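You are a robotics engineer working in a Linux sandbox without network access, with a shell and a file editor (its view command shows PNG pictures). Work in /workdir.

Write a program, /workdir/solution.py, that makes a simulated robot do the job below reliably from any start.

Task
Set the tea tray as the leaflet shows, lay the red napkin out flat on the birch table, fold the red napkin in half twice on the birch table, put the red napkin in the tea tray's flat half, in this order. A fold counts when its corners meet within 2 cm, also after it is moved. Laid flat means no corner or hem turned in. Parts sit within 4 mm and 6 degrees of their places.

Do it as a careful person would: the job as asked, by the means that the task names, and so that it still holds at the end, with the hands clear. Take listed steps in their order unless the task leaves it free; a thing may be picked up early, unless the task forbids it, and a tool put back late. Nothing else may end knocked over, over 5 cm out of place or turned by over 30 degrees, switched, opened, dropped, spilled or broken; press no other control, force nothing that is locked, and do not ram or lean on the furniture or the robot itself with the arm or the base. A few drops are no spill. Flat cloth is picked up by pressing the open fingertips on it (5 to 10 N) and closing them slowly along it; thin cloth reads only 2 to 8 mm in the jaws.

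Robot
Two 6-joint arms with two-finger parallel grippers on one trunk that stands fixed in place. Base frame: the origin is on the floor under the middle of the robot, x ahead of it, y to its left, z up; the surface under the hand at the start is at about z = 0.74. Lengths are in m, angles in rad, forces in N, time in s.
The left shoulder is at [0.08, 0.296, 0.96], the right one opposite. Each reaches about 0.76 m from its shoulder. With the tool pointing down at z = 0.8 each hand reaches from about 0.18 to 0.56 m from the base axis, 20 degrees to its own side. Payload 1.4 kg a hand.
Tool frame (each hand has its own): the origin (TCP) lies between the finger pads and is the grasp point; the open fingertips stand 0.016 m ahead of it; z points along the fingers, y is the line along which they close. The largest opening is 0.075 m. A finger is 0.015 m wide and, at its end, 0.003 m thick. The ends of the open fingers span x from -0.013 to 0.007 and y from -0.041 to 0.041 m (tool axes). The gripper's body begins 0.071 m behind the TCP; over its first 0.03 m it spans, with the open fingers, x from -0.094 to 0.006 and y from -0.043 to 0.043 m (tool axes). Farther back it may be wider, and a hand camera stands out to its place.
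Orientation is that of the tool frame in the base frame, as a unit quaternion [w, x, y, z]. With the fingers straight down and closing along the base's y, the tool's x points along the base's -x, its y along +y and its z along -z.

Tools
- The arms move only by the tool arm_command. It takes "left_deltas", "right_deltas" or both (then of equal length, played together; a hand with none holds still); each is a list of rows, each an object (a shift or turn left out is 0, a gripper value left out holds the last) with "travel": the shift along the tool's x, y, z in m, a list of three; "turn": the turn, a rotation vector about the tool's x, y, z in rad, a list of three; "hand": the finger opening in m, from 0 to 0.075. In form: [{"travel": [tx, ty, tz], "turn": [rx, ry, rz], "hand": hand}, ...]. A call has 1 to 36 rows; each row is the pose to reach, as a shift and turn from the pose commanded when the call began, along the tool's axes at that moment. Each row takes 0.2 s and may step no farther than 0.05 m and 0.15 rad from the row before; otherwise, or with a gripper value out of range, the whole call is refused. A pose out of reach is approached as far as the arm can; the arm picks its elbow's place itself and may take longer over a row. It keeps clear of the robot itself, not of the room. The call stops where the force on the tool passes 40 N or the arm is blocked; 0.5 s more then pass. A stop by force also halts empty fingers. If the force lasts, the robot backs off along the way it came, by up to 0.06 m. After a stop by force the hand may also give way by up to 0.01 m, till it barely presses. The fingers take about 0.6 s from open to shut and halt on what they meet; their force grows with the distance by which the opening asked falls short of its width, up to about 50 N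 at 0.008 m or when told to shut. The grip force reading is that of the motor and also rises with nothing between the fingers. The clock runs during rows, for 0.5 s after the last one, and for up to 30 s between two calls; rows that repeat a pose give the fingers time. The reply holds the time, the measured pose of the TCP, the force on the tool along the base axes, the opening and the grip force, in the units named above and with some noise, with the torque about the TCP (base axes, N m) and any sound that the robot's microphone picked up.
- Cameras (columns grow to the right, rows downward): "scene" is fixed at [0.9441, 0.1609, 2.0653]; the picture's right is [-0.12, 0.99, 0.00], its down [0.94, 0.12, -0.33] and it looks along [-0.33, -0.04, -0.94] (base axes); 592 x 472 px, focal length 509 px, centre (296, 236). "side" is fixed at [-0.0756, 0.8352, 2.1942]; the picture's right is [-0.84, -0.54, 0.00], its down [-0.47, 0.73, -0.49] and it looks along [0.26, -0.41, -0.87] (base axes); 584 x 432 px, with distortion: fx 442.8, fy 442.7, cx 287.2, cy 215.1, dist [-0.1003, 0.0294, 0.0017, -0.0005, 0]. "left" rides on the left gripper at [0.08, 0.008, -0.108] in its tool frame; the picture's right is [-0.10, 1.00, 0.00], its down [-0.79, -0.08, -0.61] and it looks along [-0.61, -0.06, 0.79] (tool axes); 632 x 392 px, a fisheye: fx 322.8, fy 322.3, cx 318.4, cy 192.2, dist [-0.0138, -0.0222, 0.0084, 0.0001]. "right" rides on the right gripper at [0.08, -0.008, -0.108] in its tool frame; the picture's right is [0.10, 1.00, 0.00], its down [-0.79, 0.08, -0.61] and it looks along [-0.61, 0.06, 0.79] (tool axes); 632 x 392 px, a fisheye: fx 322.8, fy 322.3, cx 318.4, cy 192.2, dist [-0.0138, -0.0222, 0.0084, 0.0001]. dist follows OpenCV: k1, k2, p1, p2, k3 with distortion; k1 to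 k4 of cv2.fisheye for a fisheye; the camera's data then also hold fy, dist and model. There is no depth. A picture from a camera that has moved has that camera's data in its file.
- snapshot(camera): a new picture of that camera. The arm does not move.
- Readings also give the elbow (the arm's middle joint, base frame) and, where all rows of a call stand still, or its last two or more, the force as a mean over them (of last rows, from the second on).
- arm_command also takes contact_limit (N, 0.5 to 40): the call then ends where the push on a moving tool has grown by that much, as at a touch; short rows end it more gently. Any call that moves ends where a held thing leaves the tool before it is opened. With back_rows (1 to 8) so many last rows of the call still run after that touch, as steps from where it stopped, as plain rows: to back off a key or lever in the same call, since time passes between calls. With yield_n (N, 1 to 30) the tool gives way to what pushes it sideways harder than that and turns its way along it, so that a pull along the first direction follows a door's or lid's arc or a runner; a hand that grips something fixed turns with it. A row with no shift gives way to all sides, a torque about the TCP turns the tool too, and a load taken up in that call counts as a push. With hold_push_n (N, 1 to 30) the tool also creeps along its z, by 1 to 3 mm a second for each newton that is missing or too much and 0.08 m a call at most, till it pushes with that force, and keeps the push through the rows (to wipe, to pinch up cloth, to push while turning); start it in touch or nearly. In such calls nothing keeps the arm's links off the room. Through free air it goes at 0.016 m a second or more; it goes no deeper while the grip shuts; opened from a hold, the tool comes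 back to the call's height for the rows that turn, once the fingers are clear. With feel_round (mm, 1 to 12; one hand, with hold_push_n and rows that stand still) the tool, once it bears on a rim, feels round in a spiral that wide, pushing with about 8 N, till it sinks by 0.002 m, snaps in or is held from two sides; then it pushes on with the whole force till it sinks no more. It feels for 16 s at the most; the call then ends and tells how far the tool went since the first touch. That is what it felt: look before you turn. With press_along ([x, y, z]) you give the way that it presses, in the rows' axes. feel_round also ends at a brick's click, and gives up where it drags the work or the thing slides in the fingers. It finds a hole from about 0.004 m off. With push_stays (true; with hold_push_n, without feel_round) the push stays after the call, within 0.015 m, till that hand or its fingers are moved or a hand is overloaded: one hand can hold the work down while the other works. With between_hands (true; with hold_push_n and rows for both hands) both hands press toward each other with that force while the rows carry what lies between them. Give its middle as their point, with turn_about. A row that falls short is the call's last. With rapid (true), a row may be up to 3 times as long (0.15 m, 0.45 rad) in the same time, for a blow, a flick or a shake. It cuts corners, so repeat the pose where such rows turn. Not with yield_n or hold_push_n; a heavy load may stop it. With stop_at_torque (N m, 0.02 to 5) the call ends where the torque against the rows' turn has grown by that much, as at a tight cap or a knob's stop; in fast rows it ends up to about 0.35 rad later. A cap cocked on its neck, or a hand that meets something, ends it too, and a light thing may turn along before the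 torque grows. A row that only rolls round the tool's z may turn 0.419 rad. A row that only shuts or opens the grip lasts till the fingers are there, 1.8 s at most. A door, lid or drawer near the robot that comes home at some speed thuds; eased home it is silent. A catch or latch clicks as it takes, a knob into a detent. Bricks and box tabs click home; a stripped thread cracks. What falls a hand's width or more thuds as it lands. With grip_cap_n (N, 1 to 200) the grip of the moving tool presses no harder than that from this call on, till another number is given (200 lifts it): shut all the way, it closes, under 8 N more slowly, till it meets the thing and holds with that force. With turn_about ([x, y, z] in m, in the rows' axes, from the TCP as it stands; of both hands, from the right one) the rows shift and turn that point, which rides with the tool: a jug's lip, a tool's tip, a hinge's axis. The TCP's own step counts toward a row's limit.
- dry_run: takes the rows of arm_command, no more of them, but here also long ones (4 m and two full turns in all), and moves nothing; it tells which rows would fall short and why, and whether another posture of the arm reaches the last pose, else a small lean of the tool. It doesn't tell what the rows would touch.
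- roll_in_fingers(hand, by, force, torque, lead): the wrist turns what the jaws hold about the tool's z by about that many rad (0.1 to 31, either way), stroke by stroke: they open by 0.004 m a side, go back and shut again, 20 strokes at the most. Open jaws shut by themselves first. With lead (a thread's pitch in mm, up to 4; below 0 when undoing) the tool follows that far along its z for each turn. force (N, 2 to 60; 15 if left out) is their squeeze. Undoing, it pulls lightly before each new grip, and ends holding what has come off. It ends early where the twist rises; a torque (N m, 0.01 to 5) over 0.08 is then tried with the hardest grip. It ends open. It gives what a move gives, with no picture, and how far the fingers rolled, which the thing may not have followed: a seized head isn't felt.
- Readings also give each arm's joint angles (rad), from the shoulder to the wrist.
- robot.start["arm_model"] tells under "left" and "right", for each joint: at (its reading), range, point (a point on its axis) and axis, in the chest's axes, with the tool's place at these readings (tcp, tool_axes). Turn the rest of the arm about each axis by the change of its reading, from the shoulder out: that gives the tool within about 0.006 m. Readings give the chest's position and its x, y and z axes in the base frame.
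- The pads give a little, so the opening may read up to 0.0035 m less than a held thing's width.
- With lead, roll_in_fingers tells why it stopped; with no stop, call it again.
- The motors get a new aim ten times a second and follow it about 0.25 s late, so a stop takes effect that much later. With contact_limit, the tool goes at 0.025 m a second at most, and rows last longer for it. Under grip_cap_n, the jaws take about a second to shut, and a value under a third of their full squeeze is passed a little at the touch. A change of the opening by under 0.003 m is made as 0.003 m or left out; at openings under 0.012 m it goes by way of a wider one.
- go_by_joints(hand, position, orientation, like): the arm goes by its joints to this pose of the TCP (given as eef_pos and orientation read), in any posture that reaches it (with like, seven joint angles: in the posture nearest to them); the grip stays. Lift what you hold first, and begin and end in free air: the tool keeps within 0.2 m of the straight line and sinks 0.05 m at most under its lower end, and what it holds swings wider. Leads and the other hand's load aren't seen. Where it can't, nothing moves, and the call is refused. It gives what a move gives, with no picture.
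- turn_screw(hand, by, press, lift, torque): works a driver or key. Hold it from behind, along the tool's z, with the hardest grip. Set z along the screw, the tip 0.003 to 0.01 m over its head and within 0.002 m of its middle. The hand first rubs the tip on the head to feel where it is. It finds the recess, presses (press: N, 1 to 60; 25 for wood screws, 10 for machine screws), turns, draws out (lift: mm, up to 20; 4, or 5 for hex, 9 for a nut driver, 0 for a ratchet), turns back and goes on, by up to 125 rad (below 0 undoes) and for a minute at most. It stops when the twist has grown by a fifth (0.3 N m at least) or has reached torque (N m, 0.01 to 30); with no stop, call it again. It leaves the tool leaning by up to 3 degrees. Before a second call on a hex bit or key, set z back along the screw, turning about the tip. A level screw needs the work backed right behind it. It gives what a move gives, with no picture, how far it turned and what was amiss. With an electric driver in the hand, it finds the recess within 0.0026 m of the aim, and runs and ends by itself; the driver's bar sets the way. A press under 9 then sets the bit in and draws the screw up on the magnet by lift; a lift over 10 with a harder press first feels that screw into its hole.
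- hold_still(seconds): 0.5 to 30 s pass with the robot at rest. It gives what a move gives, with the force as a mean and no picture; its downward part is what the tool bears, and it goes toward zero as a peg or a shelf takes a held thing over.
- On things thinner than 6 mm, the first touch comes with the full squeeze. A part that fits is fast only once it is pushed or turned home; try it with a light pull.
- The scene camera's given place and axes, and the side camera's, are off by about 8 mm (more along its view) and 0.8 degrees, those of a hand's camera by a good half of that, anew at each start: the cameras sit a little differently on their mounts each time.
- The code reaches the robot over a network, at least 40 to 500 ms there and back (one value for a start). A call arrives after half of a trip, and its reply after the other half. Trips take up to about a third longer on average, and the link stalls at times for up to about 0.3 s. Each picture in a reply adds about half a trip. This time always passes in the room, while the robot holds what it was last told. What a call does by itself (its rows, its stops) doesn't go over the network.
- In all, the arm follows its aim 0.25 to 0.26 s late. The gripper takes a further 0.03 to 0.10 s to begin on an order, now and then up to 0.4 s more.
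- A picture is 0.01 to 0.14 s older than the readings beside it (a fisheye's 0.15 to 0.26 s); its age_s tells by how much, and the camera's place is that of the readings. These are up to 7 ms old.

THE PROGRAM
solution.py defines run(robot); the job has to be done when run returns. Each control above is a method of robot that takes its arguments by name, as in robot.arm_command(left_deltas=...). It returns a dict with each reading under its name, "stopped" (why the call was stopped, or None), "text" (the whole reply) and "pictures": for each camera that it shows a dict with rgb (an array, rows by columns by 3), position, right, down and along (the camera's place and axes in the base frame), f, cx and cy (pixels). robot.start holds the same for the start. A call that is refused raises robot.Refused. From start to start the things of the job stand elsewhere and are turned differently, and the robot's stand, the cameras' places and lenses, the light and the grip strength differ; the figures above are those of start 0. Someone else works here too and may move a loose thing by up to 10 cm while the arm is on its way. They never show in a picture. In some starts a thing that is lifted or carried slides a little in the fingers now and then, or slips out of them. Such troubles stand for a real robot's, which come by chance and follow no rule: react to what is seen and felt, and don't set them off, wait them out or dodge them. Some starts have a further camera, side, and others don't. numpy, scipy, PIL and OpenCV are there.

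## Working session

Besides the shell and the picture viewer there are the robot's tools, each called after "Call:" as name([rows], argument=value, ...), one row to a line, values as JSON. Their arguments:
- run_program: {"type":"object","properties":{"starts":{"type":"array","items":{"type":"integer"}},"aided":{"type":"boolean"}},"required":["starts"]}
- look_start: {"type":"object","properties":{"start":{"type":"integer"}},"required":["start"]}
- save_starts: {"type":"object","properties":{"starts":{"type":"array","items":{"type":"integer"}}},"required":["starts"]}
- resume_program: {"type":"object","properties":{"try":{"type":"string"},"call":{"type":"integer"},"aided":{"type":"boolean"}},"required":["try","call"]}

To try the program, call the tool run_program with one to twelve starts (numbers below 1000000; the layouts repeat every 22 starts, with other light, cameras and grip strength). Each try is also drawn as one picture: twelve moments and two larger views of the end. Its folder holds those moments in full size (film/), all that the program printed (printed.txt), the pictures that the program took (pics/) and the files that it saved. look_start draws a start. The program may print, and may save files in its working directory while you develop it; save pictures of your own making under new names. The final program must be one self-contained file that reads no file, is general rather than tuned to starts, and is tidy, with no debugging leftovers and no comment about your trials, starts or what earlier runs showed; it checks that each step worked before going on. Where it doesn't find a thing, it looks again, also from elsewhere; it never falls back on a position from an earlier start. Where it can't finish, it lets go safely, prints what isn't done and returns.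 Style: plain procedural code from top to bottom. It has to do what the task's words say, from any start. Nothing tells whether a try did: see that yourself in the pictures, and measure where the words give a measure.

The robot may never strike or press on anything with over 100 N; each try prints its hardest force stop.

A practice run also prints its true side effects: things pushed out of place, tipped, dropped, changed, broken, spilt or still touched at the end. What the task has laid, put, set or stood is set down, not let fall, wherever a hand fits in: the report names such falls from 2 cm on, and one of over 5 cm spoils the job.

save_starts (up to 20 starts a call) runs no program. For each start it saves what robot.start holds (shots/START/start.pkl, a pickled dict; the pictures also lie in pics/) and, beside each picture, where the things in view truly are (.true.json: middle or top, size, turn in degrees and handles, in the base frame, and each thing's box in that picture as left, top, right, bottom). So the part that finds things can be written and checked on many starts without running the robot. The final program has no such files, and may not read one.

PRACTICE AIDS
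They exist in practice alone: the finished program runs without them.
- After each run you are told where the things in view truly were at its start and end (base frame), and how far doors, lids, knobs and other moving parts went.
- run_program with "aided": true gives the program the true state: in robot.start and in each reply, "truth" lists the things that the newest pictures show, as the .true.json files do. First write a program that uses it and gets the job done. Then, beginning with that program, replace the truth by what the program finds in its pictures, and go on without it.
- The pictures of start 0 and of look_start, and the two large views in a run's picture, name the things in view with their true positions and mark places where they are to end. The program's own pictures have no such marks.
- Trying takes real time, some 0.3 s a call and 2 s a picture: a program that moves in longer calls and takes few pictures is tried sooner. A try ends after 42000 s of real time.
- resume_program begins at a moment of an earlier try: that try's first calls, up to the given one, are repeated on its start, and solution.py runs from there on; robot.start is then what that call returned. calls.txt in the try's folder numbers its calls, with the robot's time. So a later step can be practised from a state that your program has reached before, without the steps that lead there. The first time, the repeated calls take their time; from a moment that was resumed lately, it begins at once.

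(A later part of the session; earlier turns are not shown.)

```bash
cd /workdir && cat src/g_lay.py src/h_fold.py exp/f1.py exp/f2.py src_dev.py
```

```text
# ---------------------------------------------------------------- laying the napkin flat

CORNER = 0.0226                            # a corner is pinched this far in, along its diagonal
HELD = 0.028                               # the fingertips then hold the cloth this far from both hems
STROKE = 0.004                             # the opening with which cloth is stroked
LAYING = [(0.1, 0, 0.05), (0.4, 0.1, 0.17), (0.7, 0.2, 0.26), (1, 0.3, 0.29), (1, 0.225, 0.21), (1, 0.15, 0.135),
          (1, 0.075, 0.065), (1, 0, 0.008)]


def table_spot(w, ahead, aside):
    """A spot given by its distance from the table's near edge and from its middle line."""
    return apply(on_table(w["places"]["table"]), (ahead - TABLE[0], aside, 0))[:2]


def rim_of(middle, angle, halves):
    """Points round a rectangle."""
    points = grid((1, 0.25), (1, 0.25))
    return middle + turned(points[np.abs(points).max(1) == 1] * halves, angle)


def free_room(w, spots):
    """How far some spots keep from the tray, the drying board and the leaflet; and from the table's edges."""
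    tray, board, table = (turned(spots - w["places"][name][:2], -w["places"][name][2]) for name in ("tray", "board", "table"))
    things = [np.max(np.abs(tray) - TRAY, -1), np.max(np.abs(board) - BOARD, -1), np.max((0, -0.18) - table, -1)]
    return np.min(things), np.min(np.array(TABLE) - np.abs(table))


def crease_spots(middle, across, reach):
    """The hands' spots on a line: the left hand's to the left, as seen along the direction `across`."""
    return {hand: middle + side * reach * toward(across + np.pi / 2) for hand, side in zip(HANDS, (1, -1))}


def crease_mark(w, middle, across, reach):
    """How well the hands can take the two ends of a crease."""
    askew = {hand: 30 * wrapped(TURNS, np.pi) ** 2 + SLIDING for hand in HANDS}
    which, _, marks = stances(w, crease_spots(middle, across, reach), {hand: across for hand in HANDS}, askew)
    return np.max(marks - np.add.outer(*(askew[hand][which[hand]] for hand in HANDS)) / 2)


def flat_places(w):
    """Where the napkin can lie flat and be folded: (worth, its middle, its direction)."""
    places = []
    for ahead, aside, angle in grid((0.02, 0.01), (0.04, 0.02), (10 * DEG, 10 * DEG)) + (0.195, -0.29, 0):
        middle = table_spot(w, ahead, aside)
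        things, edges = free_room(w, rim_of(middle, angle, (SIDE / 2, SIDE / 2)))
        if min(things, edges) > 0.012:
            worth = crease_mark(w, middle, angle, SIDE / 2 - 0.018) - 8 * max(0, 0.03 - things) - 8 * max(0, 0.03 - edges)
            places.append((worth - abs(angle) + 0.5 * aside, middle, angle))
    return sorted(places, key=lambda place: -place[0])[:8]


def plan_lay(w, spots, inward, places):
    """The best way to lay the napkin by two corners of a hem, whichever hand takes which: a mark and the routes."""
    plans = []
    for hands in (HANDS, HANDS[::-1]):
        taken = dict(zip(hands, spots))
        across = bearing(taken["left"] - taken["right"]) - np.pi / 2
        choices = [(worth - 0.3 * (hands != HANDS), crease_spots(middle - (SIDE / 2 - HELD) * toward(angle), angle, SIDE / 2 - HELD),
                    {"left": angle - np.pi / 4, "right": angle + np.pi / 4}, wrapped(angle - across), toward(angle), 0, LAYING)
                   for worth, middle, angle in places]
        plans.append(plan_carry(w, taken, dict(zip(hands, inward)), choices, (2, 1, 3)))
    return max(plans, key=lambda plan: plan[0])


def lay_by_hem(w, red, routes):
    """Hang the napkin up by two corners and draw it down onto the table. False if they couldn't be taken."""
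    if not take_cloth(w, red, routes, {hand: 7 for hand in routes}):
        return False
    along = unit(routes["left"][-1][:3, 3] - routes["right"][-1][:3, 3])
    slack = {hand: route[:1] + [shifted(step, -0.02 * side * along * (index > 0)) for index, step in enumerate(route[1:])]
             for (hand, route), side in zip(sorted(routes.items()), (1, -1))}
    carry(w, slack, 0.15, 0.014)
    settle(w)
    for hand, side in zip(HANDS, (1, -1)):
        closing, ways = unit(aim(w, hand)[:2, 1]), np.array([side * along[:2], turned(along[:2], np.pi / 2)])
        open_on_table(w, hand, (PINCH / 2 * np.abs(ways @ closing) + 0.008) @ ways)
    withdraw(w, HANDS)
    return True


def drag_out(w, red, outline, places):
    """Hang the napkin up by one corner, or failing that by its edge, and draw it down onto the table."""
    marks, inward = corner_marks(outline)
    plans = []
    for index in set(likely_corners(outline)) | set(range(0, len(outline), 40)):
        spot = outline[index] + 0.03 * toward(inward[index])
        for hand in HANDS:
            choices = [(marks[index] + w["chance"].uniform(0, 0.3), {hand: places[0][1] - 0.18 * toward(angle)}, {hand: angle},
                        wrapped(angle - inward[index]), toward(angle), 0, LAYING) for angle in (-45 * DEG, 0, 45 * DEG)]
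            plans.append(plan_carry(w, {hand: spot}, {hand: inward[index]}, choices, (0.5, 0.05, 1)))
    routes = max(plans, key=lambda plan: plan[0])[1]
    print("  drag out", routes and describe(routes))  #DBG
    if routes and take_cloth(w, red, routes, {hand: 7 for hand in routes}):
        carry(w, routes, 0.15)
        settle(w)
        for hand in routes:
            open_on_table(w, hand)
        withdraw(w, routes)


def stroke(w, red, spots, by):
    """Press the fingertips on the first of some spots that a hand gets at well, and slide the cloth along the table."""
    options = []
    for rank, spot in enumerate(spots):
        for hand in HANDS:
            frames, marks = tool_choices(w, hand, spot)
            marks = np.minimum(marks, tool_choices(w, hand, spot + by)[1])
            best = np.argmax(np.minimum(marks, 0.5) - SLIDING - 0.1 * LEANS ** 2 + 0.1 * marks)
            options.append((marks[best] > -0.1, min(marks[best], 0.5) - SLIDING[best] - 0.05 * rank, hand, frames[best]))
    reached, _, hand, target = max(options, key=lambda option: option[:2])
    print("  stroke", hand, reached, round(_, 2), np.round(apply(target, UP * TIP)[:2], 3), np.round(by * 1000), round(np.arccos(-target[2, 2]) / DEG))  #DBG
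    targets = hover(w, {hand: target}, red, STROKE) if reached else None
    if targets and move(w, hand, shifted(targets[hand], 0.006 * UP), speed=0.04):
        press(w, hand, [STROKE] * min(29, 2 + int(np.linalg.norm(by) / 0.008)), 3, by + 0.006 * unit(by))
        withdraw(w, [hand], STROKE)


def full_square(outline):
    """The corners that the napkin would have if all of its outline that isn't turned in stayed where it is."""
    def corners_of(x):
        return x[:2] + np.array([(0, 0), (1, 0), (1, 1), (0, 1)]) @ toward(x[2:]) * SIDE

    def misfit(x):
        gaps = beyond(corners_of(x), outline) / 0.003
        return np.r_[np.where(gaps > 0, gaps / 2, np.tanh(gaps / 2)), (x[3] - x[2] - np.pi / 2) / DEG / 2]

    corners = four_corners(outline)
    starts = [np.r_[corner, angle, angle + np.pi / 2] for corner, side in zip(corners, bearing(sides_of(corners)))
              for angle in (side, side - 8 * DEG)]
    return corners_of(min((least_squares(misfit, start, max_nfev=30) for start in starts), key=lambda found: found.cost).x)


def is_flat(outline):
    """Whether an outline is that of the whole napkin: four full, straight hems that end in sharp corners."""
    corners = four_corners(outline)
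    return (cdist(corners, outline).min(1).max() < 0.008 and np.abs(beyond(corners, outline)).max() < 0.01
            and np.linalg.norm(sides_of(corners), axis=1).min() > SIDE - 0.012)


def shift_napkin(w, red, outline, by):
    """Slide the whole napkin along the table, pulling rather than pushing it."""
    stroke(w, red, [outline.mean(0) + ahead * unit(by) for ahead in (0.08, 0.04, 0, -0.04)], by)


def smooth(w, red, outline, home, away):
    """Work on the corner that falls shortest: drawing the napkin away from it unrolls what is turned under, and
    stroking it outward draws out pleats and what is turned over."""
    square = full_square(outline)
    gaps = cdist(square, outline)
    lacks, middle = gaps.min(1), square.mean(0)
    worst = lacks.argmax()
    print("  lacks", np.round(lacks * 1000), np.round(square, 2).tolist(), "away" if away else "out")  #DBG
    if away:
        way = unit(unit(lacks @ (middle - square)) + 2 * np.clip(home - middle, -0.2, 0.2) + (0.5, 0))
        shift_napkin(w, red, outline, min(0.1, 0.025 + 2.5 * lacks[worst]) * way)
    else:
        nearest = outline[gaps[worst].argmin()]
        way = unit(unit(square[worst] - nearest) * lacks[worst] + 0.02 * unit(square[worst] - middle))
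        stroke(w, red, [nearest - inset * way for inset in (0.014, 0.03)], min(0.07, 0.015 + 1.3 * lacks[worst]) * way)


def best_lay(w, outline, places, inset):
    """The best plan for laying the napkin by one of the hems that its outline suggests: its routes, and the hem."""
    inward, best = corner_marks(outline)[1], (-np.inf, None, None)
    for mark, *ends in likely_hems(outline)[:4]:
        worth, routes = plan_lay(w, outline[ends] + inset * toward(inward[ends]), inward[ends], places)
        print("  hem", round(mark, 2), np.round(outline[ends], 2).tolist(), round(worth, 2), routes and describe(routes))  #DBG
        best = max(best, (max(worth - places[0][0], 0) + 4 * mark, routes, ends), key=lambda plan: plan[0])
    return best[1:]


def lay_flat(w):
    """Lay the napkin out till it is flat and lies where it can be folded. Returns its map and its corners."""
    smoothings = pulls = misses = 0
    for _ in range(14):
        red, outline = see_napkin(w)
        places, corners = flat_places(w), four_corners(outline)
        home = places[0][1]
        shot(w, "flat", w["fixed"][:1]); checkpoint(w, "flat%d" % _)  #DBG
        print("FLAT", round(area_of(outline) / SIDE ** 2, 3), np.round(np.linalg.norm(sides_of(corners), axis=1) * 1000), np.round(cdist(corners, outline).min(1) * 1000), round(np.abs(beyond(corners, outline)).max() * 1000), np.round(home - corners.mean(0), 3))  #DBG
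        if is_flat(outline):
            if np.linalg.norm(home - corners.mean(0)) < 0.03 and min(free_room(w, corners)) > 0.003:
                return red, corners
            shift_napkin(w, red, outline, home - corners.mean(0))
        elif area_of(outline) > 0.7 * SIDE ** 2 and smoothings < 8:
            smooth(w, red, outline, home, smoothings % 3 == 0)
            smoothings += 1
        else:
            routes, ends = best_lay(w, outline, places, CORNER + 0.005 * min(misses, 2))
            leaning = not routes or max(route[0][2, 2] for route in routes.values()) > -np.cos(22 * DEG)
            if ends and leaning and pulls < 2:
                end = ends[outline[ends, 1].argmax()]
                spot = outline[end] + 0.028 * toward(corner_marks(outline)[1][end])
                stroke(w, red, [spot], table_spot(w, 0.07, -0.14) - spot)
                pulls += 1
            elif routes and misses < 4:
                misses = 0 if lay_by_hem(w, red, routes) else misses + 1
                smoothings, pulls = 0, pulls * (misses > 0)
            else:
                drag_out(w, red, outline, places)
                smoothings = pulls = misses = 0
    return red, corners


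# ---------------------------------------------------------------- folding

BITE = 0.018                               # a pleat reaches this far up between the fingers
HANG = SIDE / 2 - BITE                     # how far the hems hang below the fingertips


def lifted_to(far):
    """Steps that lift cloth by its crease till it hangs free, and carry it to `far` from where it is to end."""
    high = HANG + 0.035
    return [(0, 0, 0.4 * high), (0, 0, 0.8 * high)] + [(share, share * far, high) for share in (0.25, 0.5, 0.75, 1)]


def first_fold_places(w):
    """Ways to lay the first fold: the crease is drawn toward the robot's left, and some way on so that no hem stays
    rolled under. Each is (worth, the crease's middle, the direction across it, trailing sign, tip-over, steps)."""
    steps = lifted_to(0.2) + [(1, 0.19, HANG + 0.01), (1, 0.12, 0.075), (1, 0.055, 0.01), (1, 0, 0)]
    places = []
    for ahead, aside, across in grid((0.08, 0.02), (0.09, 0.03), (15 * DEG, 15 * DEG)) + (0.16, -0.25, -60 * DEG):
        middle = table_spot(w, ahead, aside)
        things, edges = free_room(w, rim_of(middle + 0.04 * toward(across), across, (SIDE / 4 + 0.04, SIDE / 2)))
        if things > 0.005 and edges > -0.07:
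            worth = crease_mark(w, middle, across + np.pi / 2, SIDE / 4 - 0.01)
            worth += 0.5 * aside - 5 * max(0, 0.025 - things) - 3 * max(0, 0.01 - edges)
            places.append((worth, middle - (SIDE / 4 - BITE) * toward(across), across, 1, 35 * DEG, steps))
    return places


def second_fold_places(w):
    """Ways to lay the second fold: it is drawn up over the table's near edge, which sweeps all four layers back."""
    places = []
    for ahead, aside, across, tip_over in grid((0.03, 0.015), (0.06, 0.03), (15 * DEG, 15 * DEG), (20 * DEG, 20 * DEG)):
        ahead, across, tip_over = ahead + 0.15, across + 15 * DEG, tip_over + 10 * DEG
        crease = table_spot(w, ahead, aside - 0.24)
        things, edges = free_room(w, rim_of(crease - (SIDE / 4 - BITE) * toward(across), across, (SIDE / 4, SIDE / 4)))
        behind = min(0.045 + SIDE / 4 * np.sin(across), table_spot(w, 0, aside - 0.24)[0] - PLATE[0] - 0.022)
        far = (ahead + behind) / np.cos(across)
        if things > 0.01 and behind > 0.02 + SIDE / 4 * np.sin(across):
            worth = 0.2 * tip_over - across + 2 * aside - 10 * max(0, 0.005 - edges) - 5 * max(0, 0.04 - things)
            steps = lifted_to(far) + [(1, far, HANG - 0.03), (1, 0.02, 0.02), (1, 0, 0)]
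            places.append((worth, crease, across, -1, tip_over, steps))
    return places


def middle_lines(corners, first, inset):
    """The hands' spots on the line from the middle of a side to the middle of the opposite one."""
    left, right = (np.roll(corners, -first, 0)[index:index + 2].mean(0) for index in (0, 2))
    along = unit(left - right)
    return {"left": left - inset[0] * along, "right": right + inset[1] * along}


def plan_fold(w, lines, places):
    """The best way to fold along one of `lines` (the hands' spots on it) onto one of `places`: a mark and the routes."""
    plans = []
    for spots in lines:
        along = spots["left"] - spots["right"]
        closing, reach = bearing(along) - np.pi / 2, np.linalg.norm(along) / 2
        choices = [(worth, crease_spots(middle, across, reach), {hand: across for hand in HANDS},
                    wrapped(across - closing), sign * toward(across), *way) for worth, middle, across, sign, *way in places]
        plans.append(plan_carry(w, spots, {hand: closing for hand in HANDS}, choices, (30, 3, 1)))
    return max(plans, key=lambda plan: plan[0])


def fold(w, red, lines, places, forces, lag):
    """Lift the napkin by a middle line and lay it down with both halves trailing. True if that went as planned."""
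    mark, routes = plan_fold(w, lines, places)
    print("  fold", round(mark, 2), routes and describe(routes))  #DBG
    if not routes or not take_cloth(w, red, routes, forces):
        return False
    done = carry(w, routes, 0.1, lag)
    w["crease"] = [apply(hand_pose(w, hand), UP * TIP)[:2] for hand in HANDS]
    withdraw(w, HANDS)
    return done


def first_fold(w, red, corners):
    lines = [middle_lines(corners, first, (0.018, 0.018)) for first in range(4)]
    return fold(w, red, lines, first_fold_places(w), {"left": 7, "right": 7}, 0.008)


def second_fold(w, red, corners):
    first = np.linalg.norm(corners + sides_of(corners) / 2 - np.mean(w["crease"], 0), axis=1).argmin()
    return fold(w, red, [middle_lines(corners, first, (0.012, 0.006))], second_fold_places(w), {"left": 7, "right": 11}, 0)


# ---------------------------------------------------------------- putting the napkin in the tray

def plan_to_tray(w, spot, closing, held, inward):
    """The left hand's best route for drawing the folded napkin by its closed corner into the tray's flat half."""
    tray, best = w["places"]["tray"], (-np.inf, None)
    trail = toward(tray[2] - 135 * DEG)
    frames, marks = tool_choices(w, "left", spot, closing)
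    marks = marks - 10 * wrapped(TURNS, np.pi) ** 2 - SLIDING / 2
    turn = wrapped(bearing(trail) - inward)
    for nearer in (0, 0.012):
        middle = apply(on_table(tray), (-nearer, (INSERT_EDGE - TRAY_INSIDE[1]) / 2, 0))[:2]
        tip = np.r_[middle + turned(held, turn), TABLE_Z + TRAY_FLOOR + 0.012]
        for index in np.argsort(-marks)[:6]:
            start = frames[index]
            end = pose(tip, rot(turn * UP) @ start[:3, :3]) @ pose(-TIP * UP)
            steps = [(0.06, 0, 0.035), (0.5, 0.08, 0.035), (1, 0.16, 0.035), (1, 0.08, 0.03), (1, 0.02, 0.02), (1, 0, 0)]
            routes = routes_of(w, {"left": start}, {"left": end}, turn, trail, steps)
            mark = route_mark(w, routes)
            if mark > 0 and min(mark, marks[index]) - 20 * nearer > best[0]:
                best = (min(mark, marks[index]) - 20 * nearer, routes)
    return best


def put_in_tray(w, red, corners, kind=0, force=11):
    corner = corners[np.linalg.norm(corners - w["crease"][0], axis=1).argmin()]
    inward = bearing(corners.mean(0) - corner)
    closing = inward - (kind == 2) * np.pi / 4
    held = corner + (0.04 * toward(inward) if kind < 2 else 0.03 * toward(closing) + 0.014 * toward(closing + np.pi / 2))
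    slide = toward(closing) * PINCH / 2 * (kind != 1)
    mark, routes = plan_to_tray(w, held - toward(closing) * PINCH / 2, closing, held - corners.mean(0), inward)
    print("  to tray", round(mark, 2), routes and describe(routes))  #DBG
    if not routes or not take_cloth(w, red, routes, {"left": force}, slide):
        return False
    routes["left"][1] = shifted(routes["left"][1], np.r_[slide, 0])
    done = carry(w, routes, 0.08)
    withdraw(w, ["left"])
    return done
def gaps(w):
    c=tcorners(w); return {f'{i}{j}':int(np.linalg.norm(c[i]-c[j])*1000) for i in range(4) for j in range(i)}
def seen(w,tag):
    red,o=see_napkin(w); c=four_corners(o); shot(w,tag); print(tag.upper(),gaps(w),np.round(np.linalg.norm(sides_of(c),axis=1)*1000),round(np.abs(beyond(c,o)).max()*1000)); checkpoint(w,tag); return red,c
def cloth(w,stage=0,kind=0):
    if stage<1:
        red,c=lay_flat(w); checkpoint(w,'flat')
        if not is_flat(napkin_outline(w,red)): return
    if stage<2:
        red,o=see_napkin(w)
        if not first_fold(w,red,four_corners(o)): print('FAILED fold1')
    if stage<3:
        red,c=seen(w,'fold1')
        if area_of(c)>.7*SIDE**2: return
        if not second_fold(w,red,c): print('FAILED fold2')
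    red,c=seen(w,'fold2')
    if area_of(c)>.4*SIDE**2: return
    if not put_in_tray(w,red,c,kind): print('FAILED tray')
    take(w,'left'); seen(w,'tray')
def run_all(robot):
    w=make_world(robot); views=calibrate(w)
    try: set_tray(w,views)
    except RuntimeError as e: print('PARTS FAILED',e)
    park(w); checkpoint(w,'parts'); cloth(w,0,start_number()%3)
def run(robot):
    w=make_world(robot); views=calibrate(w)
    for n in PARTS:
        t=robot.truth.get(n)
        if t: w['parts'][n]=pose(np.array(t['centre'])-UP*height(n)/2+np.r_[w['places']['table'][:2]-robot.truth['birch table']['top'][:2],0])
    cloth(w,0,start_number()%3)

# ---- dev wrapper
import pickle, sys, os, traceback, time
np.set_printoptions(precision=4,suppress=True,linewidth=170)
class Logged:
    def __init__(s,robot): s.r=robot; s.start=robot.start; s.Refused=robot.Refused; s.log=[('start',{},dict(robot.start))]; s.truth={}; s.states={}; s.note(robot.start); s.t=0
    def note(s,r):
        for t in r.get('truth') or []: s.truth[t['name']]=t
        s.t=r.get('t',getattr(s,'t',0))
    def __getattr__(s,name):
        def call(**kw):
            r=getattr(s.r,name)(**kw); s.log.append((name,kw,r)); s.note(r)
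            x=[l[:230] for l in r['text'].split('\n') if not l.startswith(('left_','right_','chest','t:','left joints allow','right joints allow','taken','stops so far','head pan'))]
            if x: print('  !!',len(s.log)-1,r.get('t'),x[0][:32]+' (contact)' if 'changed by as much as was asked' in x[0] else x)
            return r
        return call
def checkpoint(w,tag):
    pickle.dump({k:v for k,v in w.items() if k!='robot'},open(f'w_{tag}.pkl','wb')); print('CHECKPOINT',tag,'call',len(w['robot'].log)-1,'t',w['robot'].t)
def remember(w):
    if hasattr(w['robot'],'states'): w['robot'].states[len(w['robot'].log)]=pickle.dumps({k:v for k,v in w.items() if k not in('robot','reading')})
def restore(robot,path):
    w=pickle.load(open(path,'rb')); w['robot']=robot; return w
def truth(w,name):
    t=getattr(w['robot'],'truth',{}).get(name)
    return t and ((t['centre'],t['tilt']) if name in PARTS else t)
def tcorners(w):
    T=w['robot'].truth; tb=T['birch table']['top']
    return apply(on_table(w['places']['table'])@inverse(on_table(np.r_[tb[:2],0])),T['red napkin']['own_corners'])
def shot(w,tag,cams=('scene',)):
    remember(w)
    for c in cams: take(w,c)
    t=w['robot'].truth.get('red napkin')
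    if not t: print('SHOT',len(w['robot'].log)-len(cams),tag,'t',round(w['robot'].t)); return
    c=np.array(t['own_corners']); I=lambda x: np.round(np.array(x)*1000).astype(int).tolist()
    print('SHOT',len(w['robot'].log)-len(cams),tag,'t',round(w['robot'].t),'open',t['lies_open'],'top',I(t['top_z']-.74),'sides',I(np.linalg.norm(c-np.roll(c,-1,0),axis=1)),'diag',I(np.linalg.norm(c[:2]-c[2:],axis=1)),'z',I(c[:,2]-.74),'w',I([opening(w,'left')*10,opening(w,'right')*10]))
def describe(routes):
    return {h[0]:[tuple(int(x) for x in np.round([(bearing(r[i][:2,1])-np.pi/2)/DEG,np.arccos(-r[i][2,2])/DEG])) for i in (0,-1)] for h,r in routes.items()}
def resumed(robot,path):
    w=restore(robot,path); w['reading']=robot.hold_still(seconds=.5); settle(w); w['chance']=np.random.default_rng(0); return w
def run_number(): return int(os.getcwd().split('/')[-1].split('_')[0])
def start_number(): return int(os.getcwd().split('start')[-1].split('_')[0])
_run=run
def run(robot):
    out=sys.stdout; sys.stdout=open('dbg.txt','w',buffering=1); robot=Logged(robot)
    try: _run(robot)
    except Exception: traceback.print_exc(file=sys.stdout); print('CRASH',traceback.format_exc()[-300:],file=out)
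    finally:
        for e in robot.log:
            for p in (e[2].get('pictures') or {}).values():
                if isinstance(p.get('rgb'),np.ndarray): p['jpg']=None
        pickle.dump(robot.log,open('log.pkl','wb')); pickle.dump(robot.states,open('states.pkl','wb')); sys.stdout=out
```

Call:
run_program(starts=[154,155,157,158,160,161,162,166,167,169], aided=true)

```text
start 154: the program ran to its end; ended at 555 s after 248 calls; force stops 0; side effects: none; picture: runs/041_start154/film.png
truly, at the start (base frame, m): wooden tea tray middle [0.516, 0.351, 0.751], turned -86.0 degrees; tea cup middle [0.338, 0.543, 0.784], turned 59.0 degrees; mint tea tin middle [0.294, 0.283, 0.778], turned -112.0 degrees; sugar pot middle [0.341, 0.213, 0.77], turned 107.0 degrees; tea infuser middle [0.315, 0.46, 0.775], turned -90.0 degrees; cup lid middle [0.315, 0.37, 0.763], turned -90.0 degrees; sugar pot lid middle [0.285, 0.121, 0.757], turned -139.0 degrees; red napkin middle [0.42, -0.223, 0.756], its own corners [[0.445, -0.117, 0.765], [0.452, -0.228, 0.741], [0.47, -0.364, 0.75], [0.321, -0.165, 0.741]], 35% lying open; birch table top [0.63, 0.17, 0.74], turned -90.0 degrees; tea tray's flat half top [0.522, 0.274, 0.745], turned -86.0 degrees; drying board middle [0.315, 0.34, 0.744], turned -90.0 degrees
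truly, at the end (base frame, m): wooden tea tray middle [0.516, 0.351, 0.751], turned -86.0 degrees; tea cup middle [0.336, 0.551, 0.784], turned 58.0 degrees; mint tea tin middle [0.283, 0.292, 0.778], turned -114.0 degrees; sugar pot middle [0.328, 0.221, 0.77], turned 105.0 degrees; tea infuser middle [0.31, 0.469, 0.775], turned -92.0 degrees; cup lid middle [0.307, 0.378, 0.763], turned -92.0 degrees; sugar pot lid middle [0.269, 0.13, 0.757], turned -141.0 degrees; red napkin middle [0.489, -0.017, 0.741], its own corners [[0.607, 0.17, 0.741], [0.67, -0.131, 0.748], [0.371, -0.198, 0.741], [0.324, 0.089, 0.741]], 98% lying open; birch table top [0.63, 0.17, 0.74], turned -90.0 degrees; tea tray's flat half top [0.522, 0.274, 0.745], turned -86.0 degrees; moisture meter middle [0.25, -0.617, 0.91], turned 90.0 degrees; drying board middle [0.306, 0.349, 0.744], turned -92.0 degrees; copper watering jug middle [0.038, -0.681, 0.962], turned -70.0 degrees; seedling tray middle [0.52, -0.66, 0.934], turned 90.0 degrees; soaking bowl middle [-0.17, -0.63, 0.928], turned 90.0 degrees

start 155: the program ran to its end; ended at 578 s after 290 calls; force stops 0; side effects: none; picture: runs/041_start155/film.png
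truly, at the start (base frame, m): wooden tea tray middle [0.597, 0.328, 0.751], turned -90.0 degrees; tea cup middle [0.407, 0.533, 0.784], turned 14.0 degrees; mint tea tin middle [0.441, 0.246, 0.778], turned -9.0 degrees; sugar pot middle [0.429, 0.168, 0.77], turned 73.0 degrees; tea infuser middle [0.415, 0.41, 0.775], turned -90.0 degrees; cup lid middle [0.415, 0.32, 0.763], turned -90.0 degrees; sugar pot lid middle [0.392, 0.089, 0.757], turned -18.0 degrees; red napkin middle [0.475, -0.276, 0.756], its own corners [[0.496, -0.175, 0.761], [0.502, -0.27, 0.741], [0.552, -0.415, 0.761], [0.412, -0.248, 0.741]], 36% lying open; birch table top [0.73, 0.12, 0.74], turned -90.0 degrees; tea tray's flat half top [0.598, 0.251, 0.745], turned -90.0 degrees; drying board middle [0.415, 0.29, 0.744], turned -90.0 degrees
truly, at the end (base frame, m): wooden tea tray middle [0.597, 0.328, 0.751], turned -90.0 degrees; tea cup middle [0.408, 0.543, 0.784], turned 13.0 degrees; mint tea tin middle [0.436, 0.256, 0.778], turned -10.0 degrees; sugar pot middle [0.422, 0.178, 0.77], turned 71.0 degrees; tea infuser middle [0.413, 0.42, 0.775], turned -91.0 degrees; cup lid middle [0.411, 0.33, 0.763], turned -91.0 degrees; sugar pot lid middle [0.384, 0.099, 0.757], turned -19.0 degrees; red napkin middle [0.515, -0.067, 0.745], its own corners [[0.683, -0.1, 0.741], [0.399, -0.178, 0.742], [0.381, -0.138, 0.741], [0.653, -0.084, 0.741]], 47% lying open; birch table top [0.73, 0.12, 0.74], turned -90.0 degrees; tea tray's flat half top [0.598, 0.251, 0.745], turned -90.0 degrees; moisture meter middle [0.35, -0.667, 0.91], turned 90.0 degrees; copper watering jug middle [0.138, -0.731, 0.962], turned -70.0 degrees; drying board middle [0.411, 0.301, 0.744], turned -91.0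 degrees; soaking bowl middle [-0.07, -0.68, 0.928], turned 90.0 degrees; seed jar lid middle [0.01, -0.85, 0.984], turned 90.0 degrees; seed jar middle [0.01, -0.85, 0.944], turned 90.0 degrees

start 157: the program ran to its end; ended at 810 s after 390 calls; force stops 0; side effects: none; picture: runs/041_start157/film.png
truly, at the start (base frame, m): wooden tea tray middle [0.51, 0.28, 0.751], turned -90.0 degrees; tea cup middle [0.337, 0.496, 0.784], turned 13.0 degrees; mint tea tin middle [0.315, 0.234, 0.778], turned -90.0 degrees; sugar pot middle [0.315, 0.154, 0.77], turned -90.0 degrees; tea infuser middle [0.315, 0.41, 0.775], turned -90.0 degrees; cup lid middle [0.35, 0.333, 0.763], turned 3.0 degrees; sugar pot lid middle [0.315, 0.077, 0.757], turned -90.0 degrees; red napkin middle [0.444, -0.316, 0.758], its own corners [[0.508, -0.225, 0.765], [0.483, -0.339, 0.741], [0.423, -0.467, 0.741], [0.383, -0.219, 0.741]], 35% lying open; birch table top [0.63, 0.12, 0.74], turned -90.0 degrees; tea tray's flat half top [0.51, 0.204, 0.745], turned -90.0 degrees; drying board middle [0.315, 0.29, 0.744], turned -90.0 degrees
truly, at the end (base frame, m): wooden tea tray middle [0.51, 0.28, 0.751], turned -90.0 degrees; tea cup middle [0.337, 0.496, 0.784], turned 13.0 degrees; mint tea tin middle [0.315, 0.234, 0.778], turned -90.0 degrees; sugar pot middle [0.315, 0.154, 0.77], turned -90.0 degrees; tea infuser middle [0.315, 0.41, 0.775], turned -90.0 degrees; cup lid middle [0.35, 0.333, 0.763], turned 3.0 degrees; sugar pot lid middle [0.347, 0.124, 0.757], turned -83.0 degrees; red napkin middle [0.363, -0.107, 0.748], its own corners [[0.281, -0.258, 0.741], [0.289, -0.049, 0.755], [0.461, -0.001, 0.748], [0.476, -0.115, 0.741]],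 61% lying open; birch table top [0.63, 0.12, 0.74], turned -90.0 degrees; tea tray's flat half top [0.51, 0.204, 0.745], turned -90.0 degrees; moisture meter middle [0.25, -0.667, 0.91], turned 90.0 degrees; drying board middle [0.315, 0.29, 0.744], turned -90.0 degrees; copper watering jug middle [0.038, -0.731, 0.962], turned -70.0 degrees; seedling tray middle [0.52, -0.71, 0.934], turned 90.0 degrees

start 158: the program ran to its end; ended at 316 s after 168 calls; force stops 0; side effects: none; picture: runs/041_start158/film.png
truly, at the start (base frame, m): wooden tea tray middle [0.618, 0.302, 0.751], turned -90.0 degrees; tea cup middle [0.437, 0.5, 0.784], turned 177.0 degrees; mint tea tin middle [0.363, 0.216, 0.776], turned -172.0 degrees; sugar pot middle [0.448, 0.142, 0.77], turned 151.0 degrees; tea infuser middle [0.427, 0.395, 0.775], turned 178.0 degrees; cup lid middle [0.415, 0.32, 0.763], turned -90.0 degrees; sugar pot lid middle [0.39, 0.051, 0.757], turned -122.0 degrees; red napkin middle [0.541, -0.257, 0.759], its own corners [[0.582, -0.157, 0.756], [0.591, -0.281, 0.741], [0.547, -0.412, 0.741], [0.438, -0.172, 0.741]], 37% lying open; birch table top [0.73, 0.12, 0.74], turned -90.0 degrees; tea tray's flat half top [0.618, 0.226, 0.745], turned -90.0 degrees; drying board middle [0.415, 0.29, 0.744], turned -90.0 degrees
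truly, at the end (base frame, m): wooden tea tray middle [0.618, 0.302, 0.751], turned -90.0 degrees; tea cup middle [0.437, 0.5, 0.784], turned 177.0 degrees; mint tea tin middle [0.363, 0.216, 0.776], turned -172.0 degrees; sugar pot middle [0.448, 0.142, 0.77], turned 151.0 degrees; tea infuser middle [0.427, 0.395, 0.775], turned 178.0 degrees; cup lid middle [0.415, 0.32, 0.763], turned -90.0 degrees; sugar pot lid middle [0.39, 0.051, 0.757], turned -122.0 degrees; red napkin middle [0.524, -0.154, 0.741], its own corners [[0.706, -0.03, 0.741], [0.65, -0.329, 0.743], [0.342, -0.284, 0.741], [0.398, 0.03, 0.741]], 100% lying open; birch table top [0.73, 0.12, 0.74], turned -90.0 degrees; tea tray's flat half top [0.618, 0.226, 0.745], turned -90.0 degrees; moisture meter middle [0.35, -0.667, 0.91], turned 90.0 degrees; copper watering jug middle [0.138, -0.731, 0.962], turned -70.0 degrees; drying board middle [0.415, 0.29, 0.744], turned -90.0 degrees; soaking bowl middle [-0.07, -0.68, 0.928], turned 90.0 degrees

start 160: the program ran to its end; ended at 640 s after 270 calls; force stops 0; side effects: desk napkin on the floor; desk bung is still touched; picture: runs/041_start160/film.png
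truly, at the start (base frame, m): wooden tea tray middle [0.61, 0.33, 0.751], turned -90.0 degrees; tea cup middle [0.418, 0.569, 0.784], turned 83.0 degrees; mint tea tin middle [0.469, 0.303, 0.775], turned 174.0 degrees; sugar pot middle [0.415, 0.204, 0.77], turned -90.0 degrees; tea infuser middle [0.383, 0.462, 0.775], turned -169.0 degrees; cup lid middle [0.362, 0.288, 0.76], turned -29.0 degrees; sugar pot lid middle [0.367, 0.085, 0.754], turned -91.0 degrees; red napkin middle [0.483, -0.253, 0.759], its own corners [[0.546, -0.15, 0.754], [0.513, -0.265, 0.741], [0.499, -0.401, 0.766], [0.389, -0.182, 0.741]], 32% lying open; birch table top [0.73, 0.17, 0.74], turned -90.0 degrees; tea tray's flat half top [0.61, 0.254, 0.745], turned -90.0 degrees; drying board middle [0.415, 0.34, 0.744], turned -90.0 degrees
truly, at the end (base frame, m): wooden tea tray middle [0.61, 0.33, 0.751], turned -90.0 degrees; tea cup middle [0.418, 0.569, 0.784], turned 83.0 degrees; mint tea tin middle [0.472, 0.304, 0.775], turned 175.0 degrees; sugar pot middle [0.416, 0.204, 0.77], turned -90.0 degrees; tea infuser middle [0.383, 0.462, 0.775], turned -169.0 degrees; cup lid middle [0.363, 0.288, 0.76], turned -29.0 degrees; red napkin middle [0.339, -0.082, 0.008], its own corners [[0.358, 0.124, 0.001], [0.43, -0.125, 0.004], [0.369, -0.29, 0.006], [0.294, -0.052, 0.001]], 38% lying open; birch table top [0.73, 0.17, 0.74], turned -90.0 degrees; tea tray's flat half top [0.61, 0.254, 0.745], turned -90.0 degrees; seedling tray middle [0.62, -0.66, 0.934], turned 90.0 degrees; moisture meter middle [0.35, -0.617, 0.91], turned 90.0 degrees; drying board middle [0.417, 0.34, 0.744], turned -89.0 degrees

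start 161: the program ran to its end; ended at 860 s after 343 calls; force stops 0; side effects: desk bung on the floor; picture: runs/041_start161/film.png
truly, at the start (base frame, m): wooden tea tray middle [0.664, 0.275, 0.751], turned -96.0 degrees; tea cup middle [0.444, 0.467, 0.784], turned -176.0 degrees; mint tea tin middle [0.41, 0.175, 0.775], turned -36.0 degrees; sugar pot middle [0.465, 0.104, 0.77], turned -90.0 degrees; tea infuser middle [0.406, 0.366, 0.771], turned 122.0 degrees; cup lid middle [0.468, 0.256, 0.763], turned -102.0 degrees; sugar pot lid middle [0.448, -0.021, 0.754], turned 94.0 degrees; red napkin middle [0.521, -0.326, 0.76], its own corners [[0.564, -0.221, 0.749], [0.545, -0.319, 0.741], [0.541, -0.467, 0.778], [0.465, -0.267, 0.741]], 32% lying open; birch table top [0.78, 0.07, 0.74], turned -90.0 degrees; tea tray's flat half top [0.656, 0.199, 0.745], turned -96.0 degrees; drying board middle [0.465, 0.24, 0.744], turned -90.0 degrees
truly, at the end (base frame, m): wooden tea tray middle [0.664, 0.275, 0.751], turned -96.0 degrees; tea cup middle [0.444, 0.467, 0.784], turned -176.0 degrees; mint tea tin middle [0.41, 0.175, 0.775], turned -35.0 degrees; sugar pot middle [0.465, 0.104, 0.77], turned -90.0 degrees; tea infuser middle [0.406, 0.366, 0.771], turned 123.0 degrees; cup lid middle [0.468, 0.256, 0.763], turned -102.0 degrees; sugar pot lid middle [0.49, 0.559, 0.009], turned 159.0 degrees; red napkin middle [0.497, -0.22, 0.748], its own corners [[0.612, -0.09, 0.741], [0.563, -0.318, 0.741], [0.47, -0.283, 0.741], [0.454, -0.084, 0.775]], 50% lying open; birch table top [0.78, 0.07, 0.74], turned -90.0 degrees; tea tray's flat half top [0.656, 0.199, 0.745], turned -96.0 degrees; moisture meter middle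 [0.4, -0.717, 0.91], turned 90.0 degrees; drying board middle [0.465, 0.24, 0.744], turned -90.0 degrees

start 162: the program ran to its end; ended at 758 s after 355 calls; force stops 0; side effects: none; picture: runs/041_start162/film.png
truly, at the start (base frame, m): wooden tea tray middle [0.56, 0.23, 0.751], turned -90.0 degrees; tea cup middle [0.343, 0.505, 0.781], turned -78.0 degrees; mint tea tin middle [0.381, 0.192, 0.778], turned 75.0 degrees; sugar pot middle [0.308, 0.122, 0.766], turned 0.0 degrees; tea infuser middle [0.395, 0.366, 0.775], turned -42.0 degrees; cup lid middle [0.365, 0.27, 0.763], turned -90.0 degrees; sugar pot lid middle [0.365, 0.027, 0.757], turned -90.0 degrees; red napkin middle [0.475, -0.334, 0.758], its own corners [[0.541, -0.241, 0.759], [0.506, -0.34, 0.74], [0.489, -0.467, 0.741], [0.382, -0.24, 0.741]], 34% lying open; birch table top [0.68, 0.07, 0.74], turned -90.0 degrees; tea tray's flat half top [0.56, 0.154, 0.745], turned -90.0 degrees; drying board middle [0.365, 0.24, 0.744], turned -90.0 degrees
truly, at the end (base frame, m): wooden tea tray middle [0.56, 0.23, 0.751], turned -90.0 degrees; tea cup middle [0.338, 0.622, 0.782], turned -81.0 degrees; mint tea tin middle [0.359, 0.309, 0.778], turned 73.0 degrees; sugar pot middle [0.146, 0.103, 0.067], turned -90.0 degrees; tea infuser middle [0.382, 0.482, 0.775], turned -45.0 degrees; cup lid middle [0.347, 0.388, 0.763], turned -93.0 degrees; sugar pot lid middle [0.335, 0.144, 0.757], turned -92.0 degrees; red napkin middle [0.555, 0.144, 0.75], its own corners [[0.513, 0.051, 0.767], [0.494, 0.072, 0.747], [0.513, 0.058, 0.751], [0.535, 0.052, 0.771]], 27% lying open; birch table top [0.68, 0.07, 0.74], turned -90.0 degrees; tea tray's flat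 half top [0.56, 0.154, 0.745], turned -90.0 degrees; moisture meter middle [0.3, -0.717, 0.91], turned 90.0 degrees; drying board middle [0.345, 0.359, 0.744], turned -93.0 degrees; copper watering jug middle [0.088, -0.781, 0.962], turned -70.0 degrees

start 166: the program ran to its end; ended at 460 s after 234 calls; force stops 0; side effects: desk napkin on the floor; picture: runs/041_start166/film.png
truly, at the start (base frame, m): wooden tea tray middle [0.563, 0.294, 0.751], turned -92.0 degrees; tea cup middle [0.417, 0.553, 0.781], turned -53.0 degrees; mint tea tin middle [0.342, 0.226, 0.778], turned -7.0 degrees; sugar pot middle [0.313, 0.157, 0.767], turned -17.0 degrees; tea infuser middle [0.391, 0.425, 0.775], turned 56.0 degrees; cup lid middle [0.365, 0.32, 0.763], turned -90.0 degrees; sugar pot lid middle [0.315, 0.083, 0.754], turned 167.0 degrees; red napkin middle [0.453, -0.322, 0.757], its own corners [[0.495, -0.206, 0.766], [0.474, -0.309, 0.741], [0.489, -0.489, 0.741], [0.329, -0.26, 0.741]], 38% lying open; birch table top [0.68, 0.12, 0.74], turned -90.0 degrees; tea tray's flat half top [0.56, 0.218, 0.745], turned -92.0 degrees; drying board middle [0.365, 0.29, 0.744], turned -90.0 degrees
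truly, at the end (base frame, m): wooden tea tray middle [0.563, 0.294, 0.751], turned -92.0 degrees; tea cup middle [0.417, 0.558, 0.781], turned -60.0 degrees; mint tea tin middle [0.336, 0.235, 0.778], turned -8.0 degrees; sugar pot middle [0.306, 0.164, 0.767], turned -11.0 degrees; tea infuser middle [0.388, 0.433, 0.775], turned 55.0 degrees; cup lid middle [0.36, 0.328, 0.763], turned -91.0 degrees; sugar pot lid middle [0.306, 0.093, 0.754], turned 174.0 degrees; red napkin middle [0.285, -0.052, 0.011], its own corners [[0.268, 0.132, 0.001], [0.33, -0.056, 0.001], [0.34, -0.236, 0.001], [0.296, -0.057, 0.013]], 25% lying open; birch table top [0.68, 0.12, 0.74], turned -90.0 degrees; tea tray's flat half top [0.56, 0.218, 0.745], turned -92.0 degrees; moisture meter middle [0.3, -0.667, 0.91], turned 90.0 degrees; copper watering jug middle [0.088, -0.731, 0.962], turned -70.0 degrees; drying board middle [0.36, 0.298, 0.744], turned -91.0 degrees; soaking bowl middle [-0.12, -0.68, 0.928], turned 90.0 degrees; seedling tray middle [0.57, -0.71, 0.934], turned 90.0 degrees

start 167: the program ran to its end; ended at 424 s after 230 calls; force stops 28, the hardest at 65 N; side effects: desk napkin on the floor; picture: runs/041_start167/film.png
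truly, at the start (base frame, m): wooden tea tray middle [0.569, 0.284, 0.751], turned -89.0 degrees; tea cup middle [0.348, 0.529, 0.784], turned -12.0 degrees; mint tea tin middle [0.327, 0.224, 0.778], turned -50.0 degrees; sugar pot middle [0.365, 0.154, 0.77], turned -90.0 degrees; tea infuser middle [0.397, 0.416, 0.775], turned -113.0 degrees; cup lid middle [0.375, 0.31, 0.763], turned 5.0 degrees; sugar pot lid middle [0.365, 0.077, 0.757], turned -90.0 degrees; red napkin middle [0.477, -0.283, 0.757], its own corners [[0.556, -0.195, 0.752], [0.523, -0.302, 0.741], [0.476, -0.438, 0.761], [0.379, -0.205, 0.741]], 37% lying open; birch table top [0.68, 0.12, 0.74], turned -90.0 degrees; tea tray's flat half top [0.569, 0.207, 0.745], turned -89.0 degrees; drying board middle [0.365, 0.29, 0.744], turned -90.0 degrees
truly, at the end (base frame, m): wooden tea tray middle [0.569, 0.284, 0.751], turned -89.0 degrees; tea cup middle [0.348, 0.529, 0.784], turned -12.0 degrees; mint tea tin middle [0.327, 0.224, 0.778], turned -50.0 degrees; sugar pot middle [0.365, 0.154, 0.77], turned -90.0 degrees; tea infuser middle [0.397, 0.416, 0.775], turned -113.0 degrees; cup lid middle [0.375, 0.31, 0.763], turned 5.0 degrees; sugar pot lid middle [0.365, 0.077, 0.757], turned -90.0 degrees; red napkin middle [0.26, -0.152, 0.015], its own corners [[0.291, -0.164, 0.042], [0.258, -0.33, 0.003], [0.331, -0.132, 0.001], [0.341, -0.087, 0.001]], 30% lying open; birch table top [0.68, 0.12, 0.74], turned -90.0 degrees; tea tray's flat half top [0.569, 0.207, 0.745], turned -89.0 degrees; moisture meter middle [0.302, -0.696, 0.91], turned 90.0 degrees; drying board middle [0.365, 0.29, 0.744], turned -90.0 degrees; copper watering jug middle [0.088, -0.731, 0.962], turned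 -70.0 degrees; seedling tray middle [0.571, -0.711, 0.934], turned 90.0 degrees

start 169: the program ran to its end; ended at 511 s after 255 calls; force stops 0; side effects: none; picture: runs/041_start169/film.png
truly, at the start (base frame, m): wooden tea tray middle [0.521, 0.302, 0.751], turned -89.0 degrees; tea cup middle [0.311, 0.53, 0.784], turned -168.0 degrees; mint tea tin middle [0.315, 0.234, 0.778], turned -90.0 degrees; sugar pot middle [0.315, 0.154, 0.77], turned -90.0 degrees; tea infuser middle [0.28, 0.407, 0.775], turned -37.0 degrees; cup lid middle [0.279, 0.306, 0.763], turned -10.0 degrees; sugar pot lid middle [0.315, 0.077, 0.757], turned -90.0 degrees; red napkin middle [0.459, -0.304, 0.758], its own corners [[0.457, -0.199, 0.761], [0.507, -0.289, 0.741], [0.547, -0.42, 0.741], [0.343, -0.276, 0.741]], 34% lying open; birch table top [0.63, 0.12, 0.74], turned -90.0 degrees; tea tray's flat half top [0.523, 0.226, 0.745], turned -89.0 degrees; drying board middle [0.315, 0.29, 0.744], turned -90.0 degrees
truly, at the end (base frame, m): wooden tea tray middle [0.521, 0.302, 0.751], turned -89.0 degrees; tea cup middle [0.311, 0.53, 0.784], turned -168.0 degrees; mint tea tin middle [0.315, 0.234, 0.778], turned -90.0 degrees; sugar pot middle [0.315, 0.154, 0.77], turned -90.0 degrees; tea infuser middle [0.28, 0.407, 0.775], turned -37.0 degrees; cup lid middle [0.279, 0.306, 0.763], turned -10.0 degrees; sugar pot lid middle [0.315, 0.077, 0.757], turned -90.0 degrees; red napkin middle [0.41, -0.138, 0.749], its own corners [[0.52, -0.096, 0.741], [0.379, -0.261, 0.741], [0.297, 0.014, 0.741], [0.441, -0.142, 0.741]], 38% lying open; birch table top [0.63, 0.12, 0.74], turned -90.0 degrees; tea tray's flat half top [0.523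, 0.226, 0.745], turned -89.0 degrees; drying board middle [0.315, 0.29, 0.744], turned -90.0 degrees; moisture meter middle [0.25, -0.667, 0.91], turned 90.0 degrees
```

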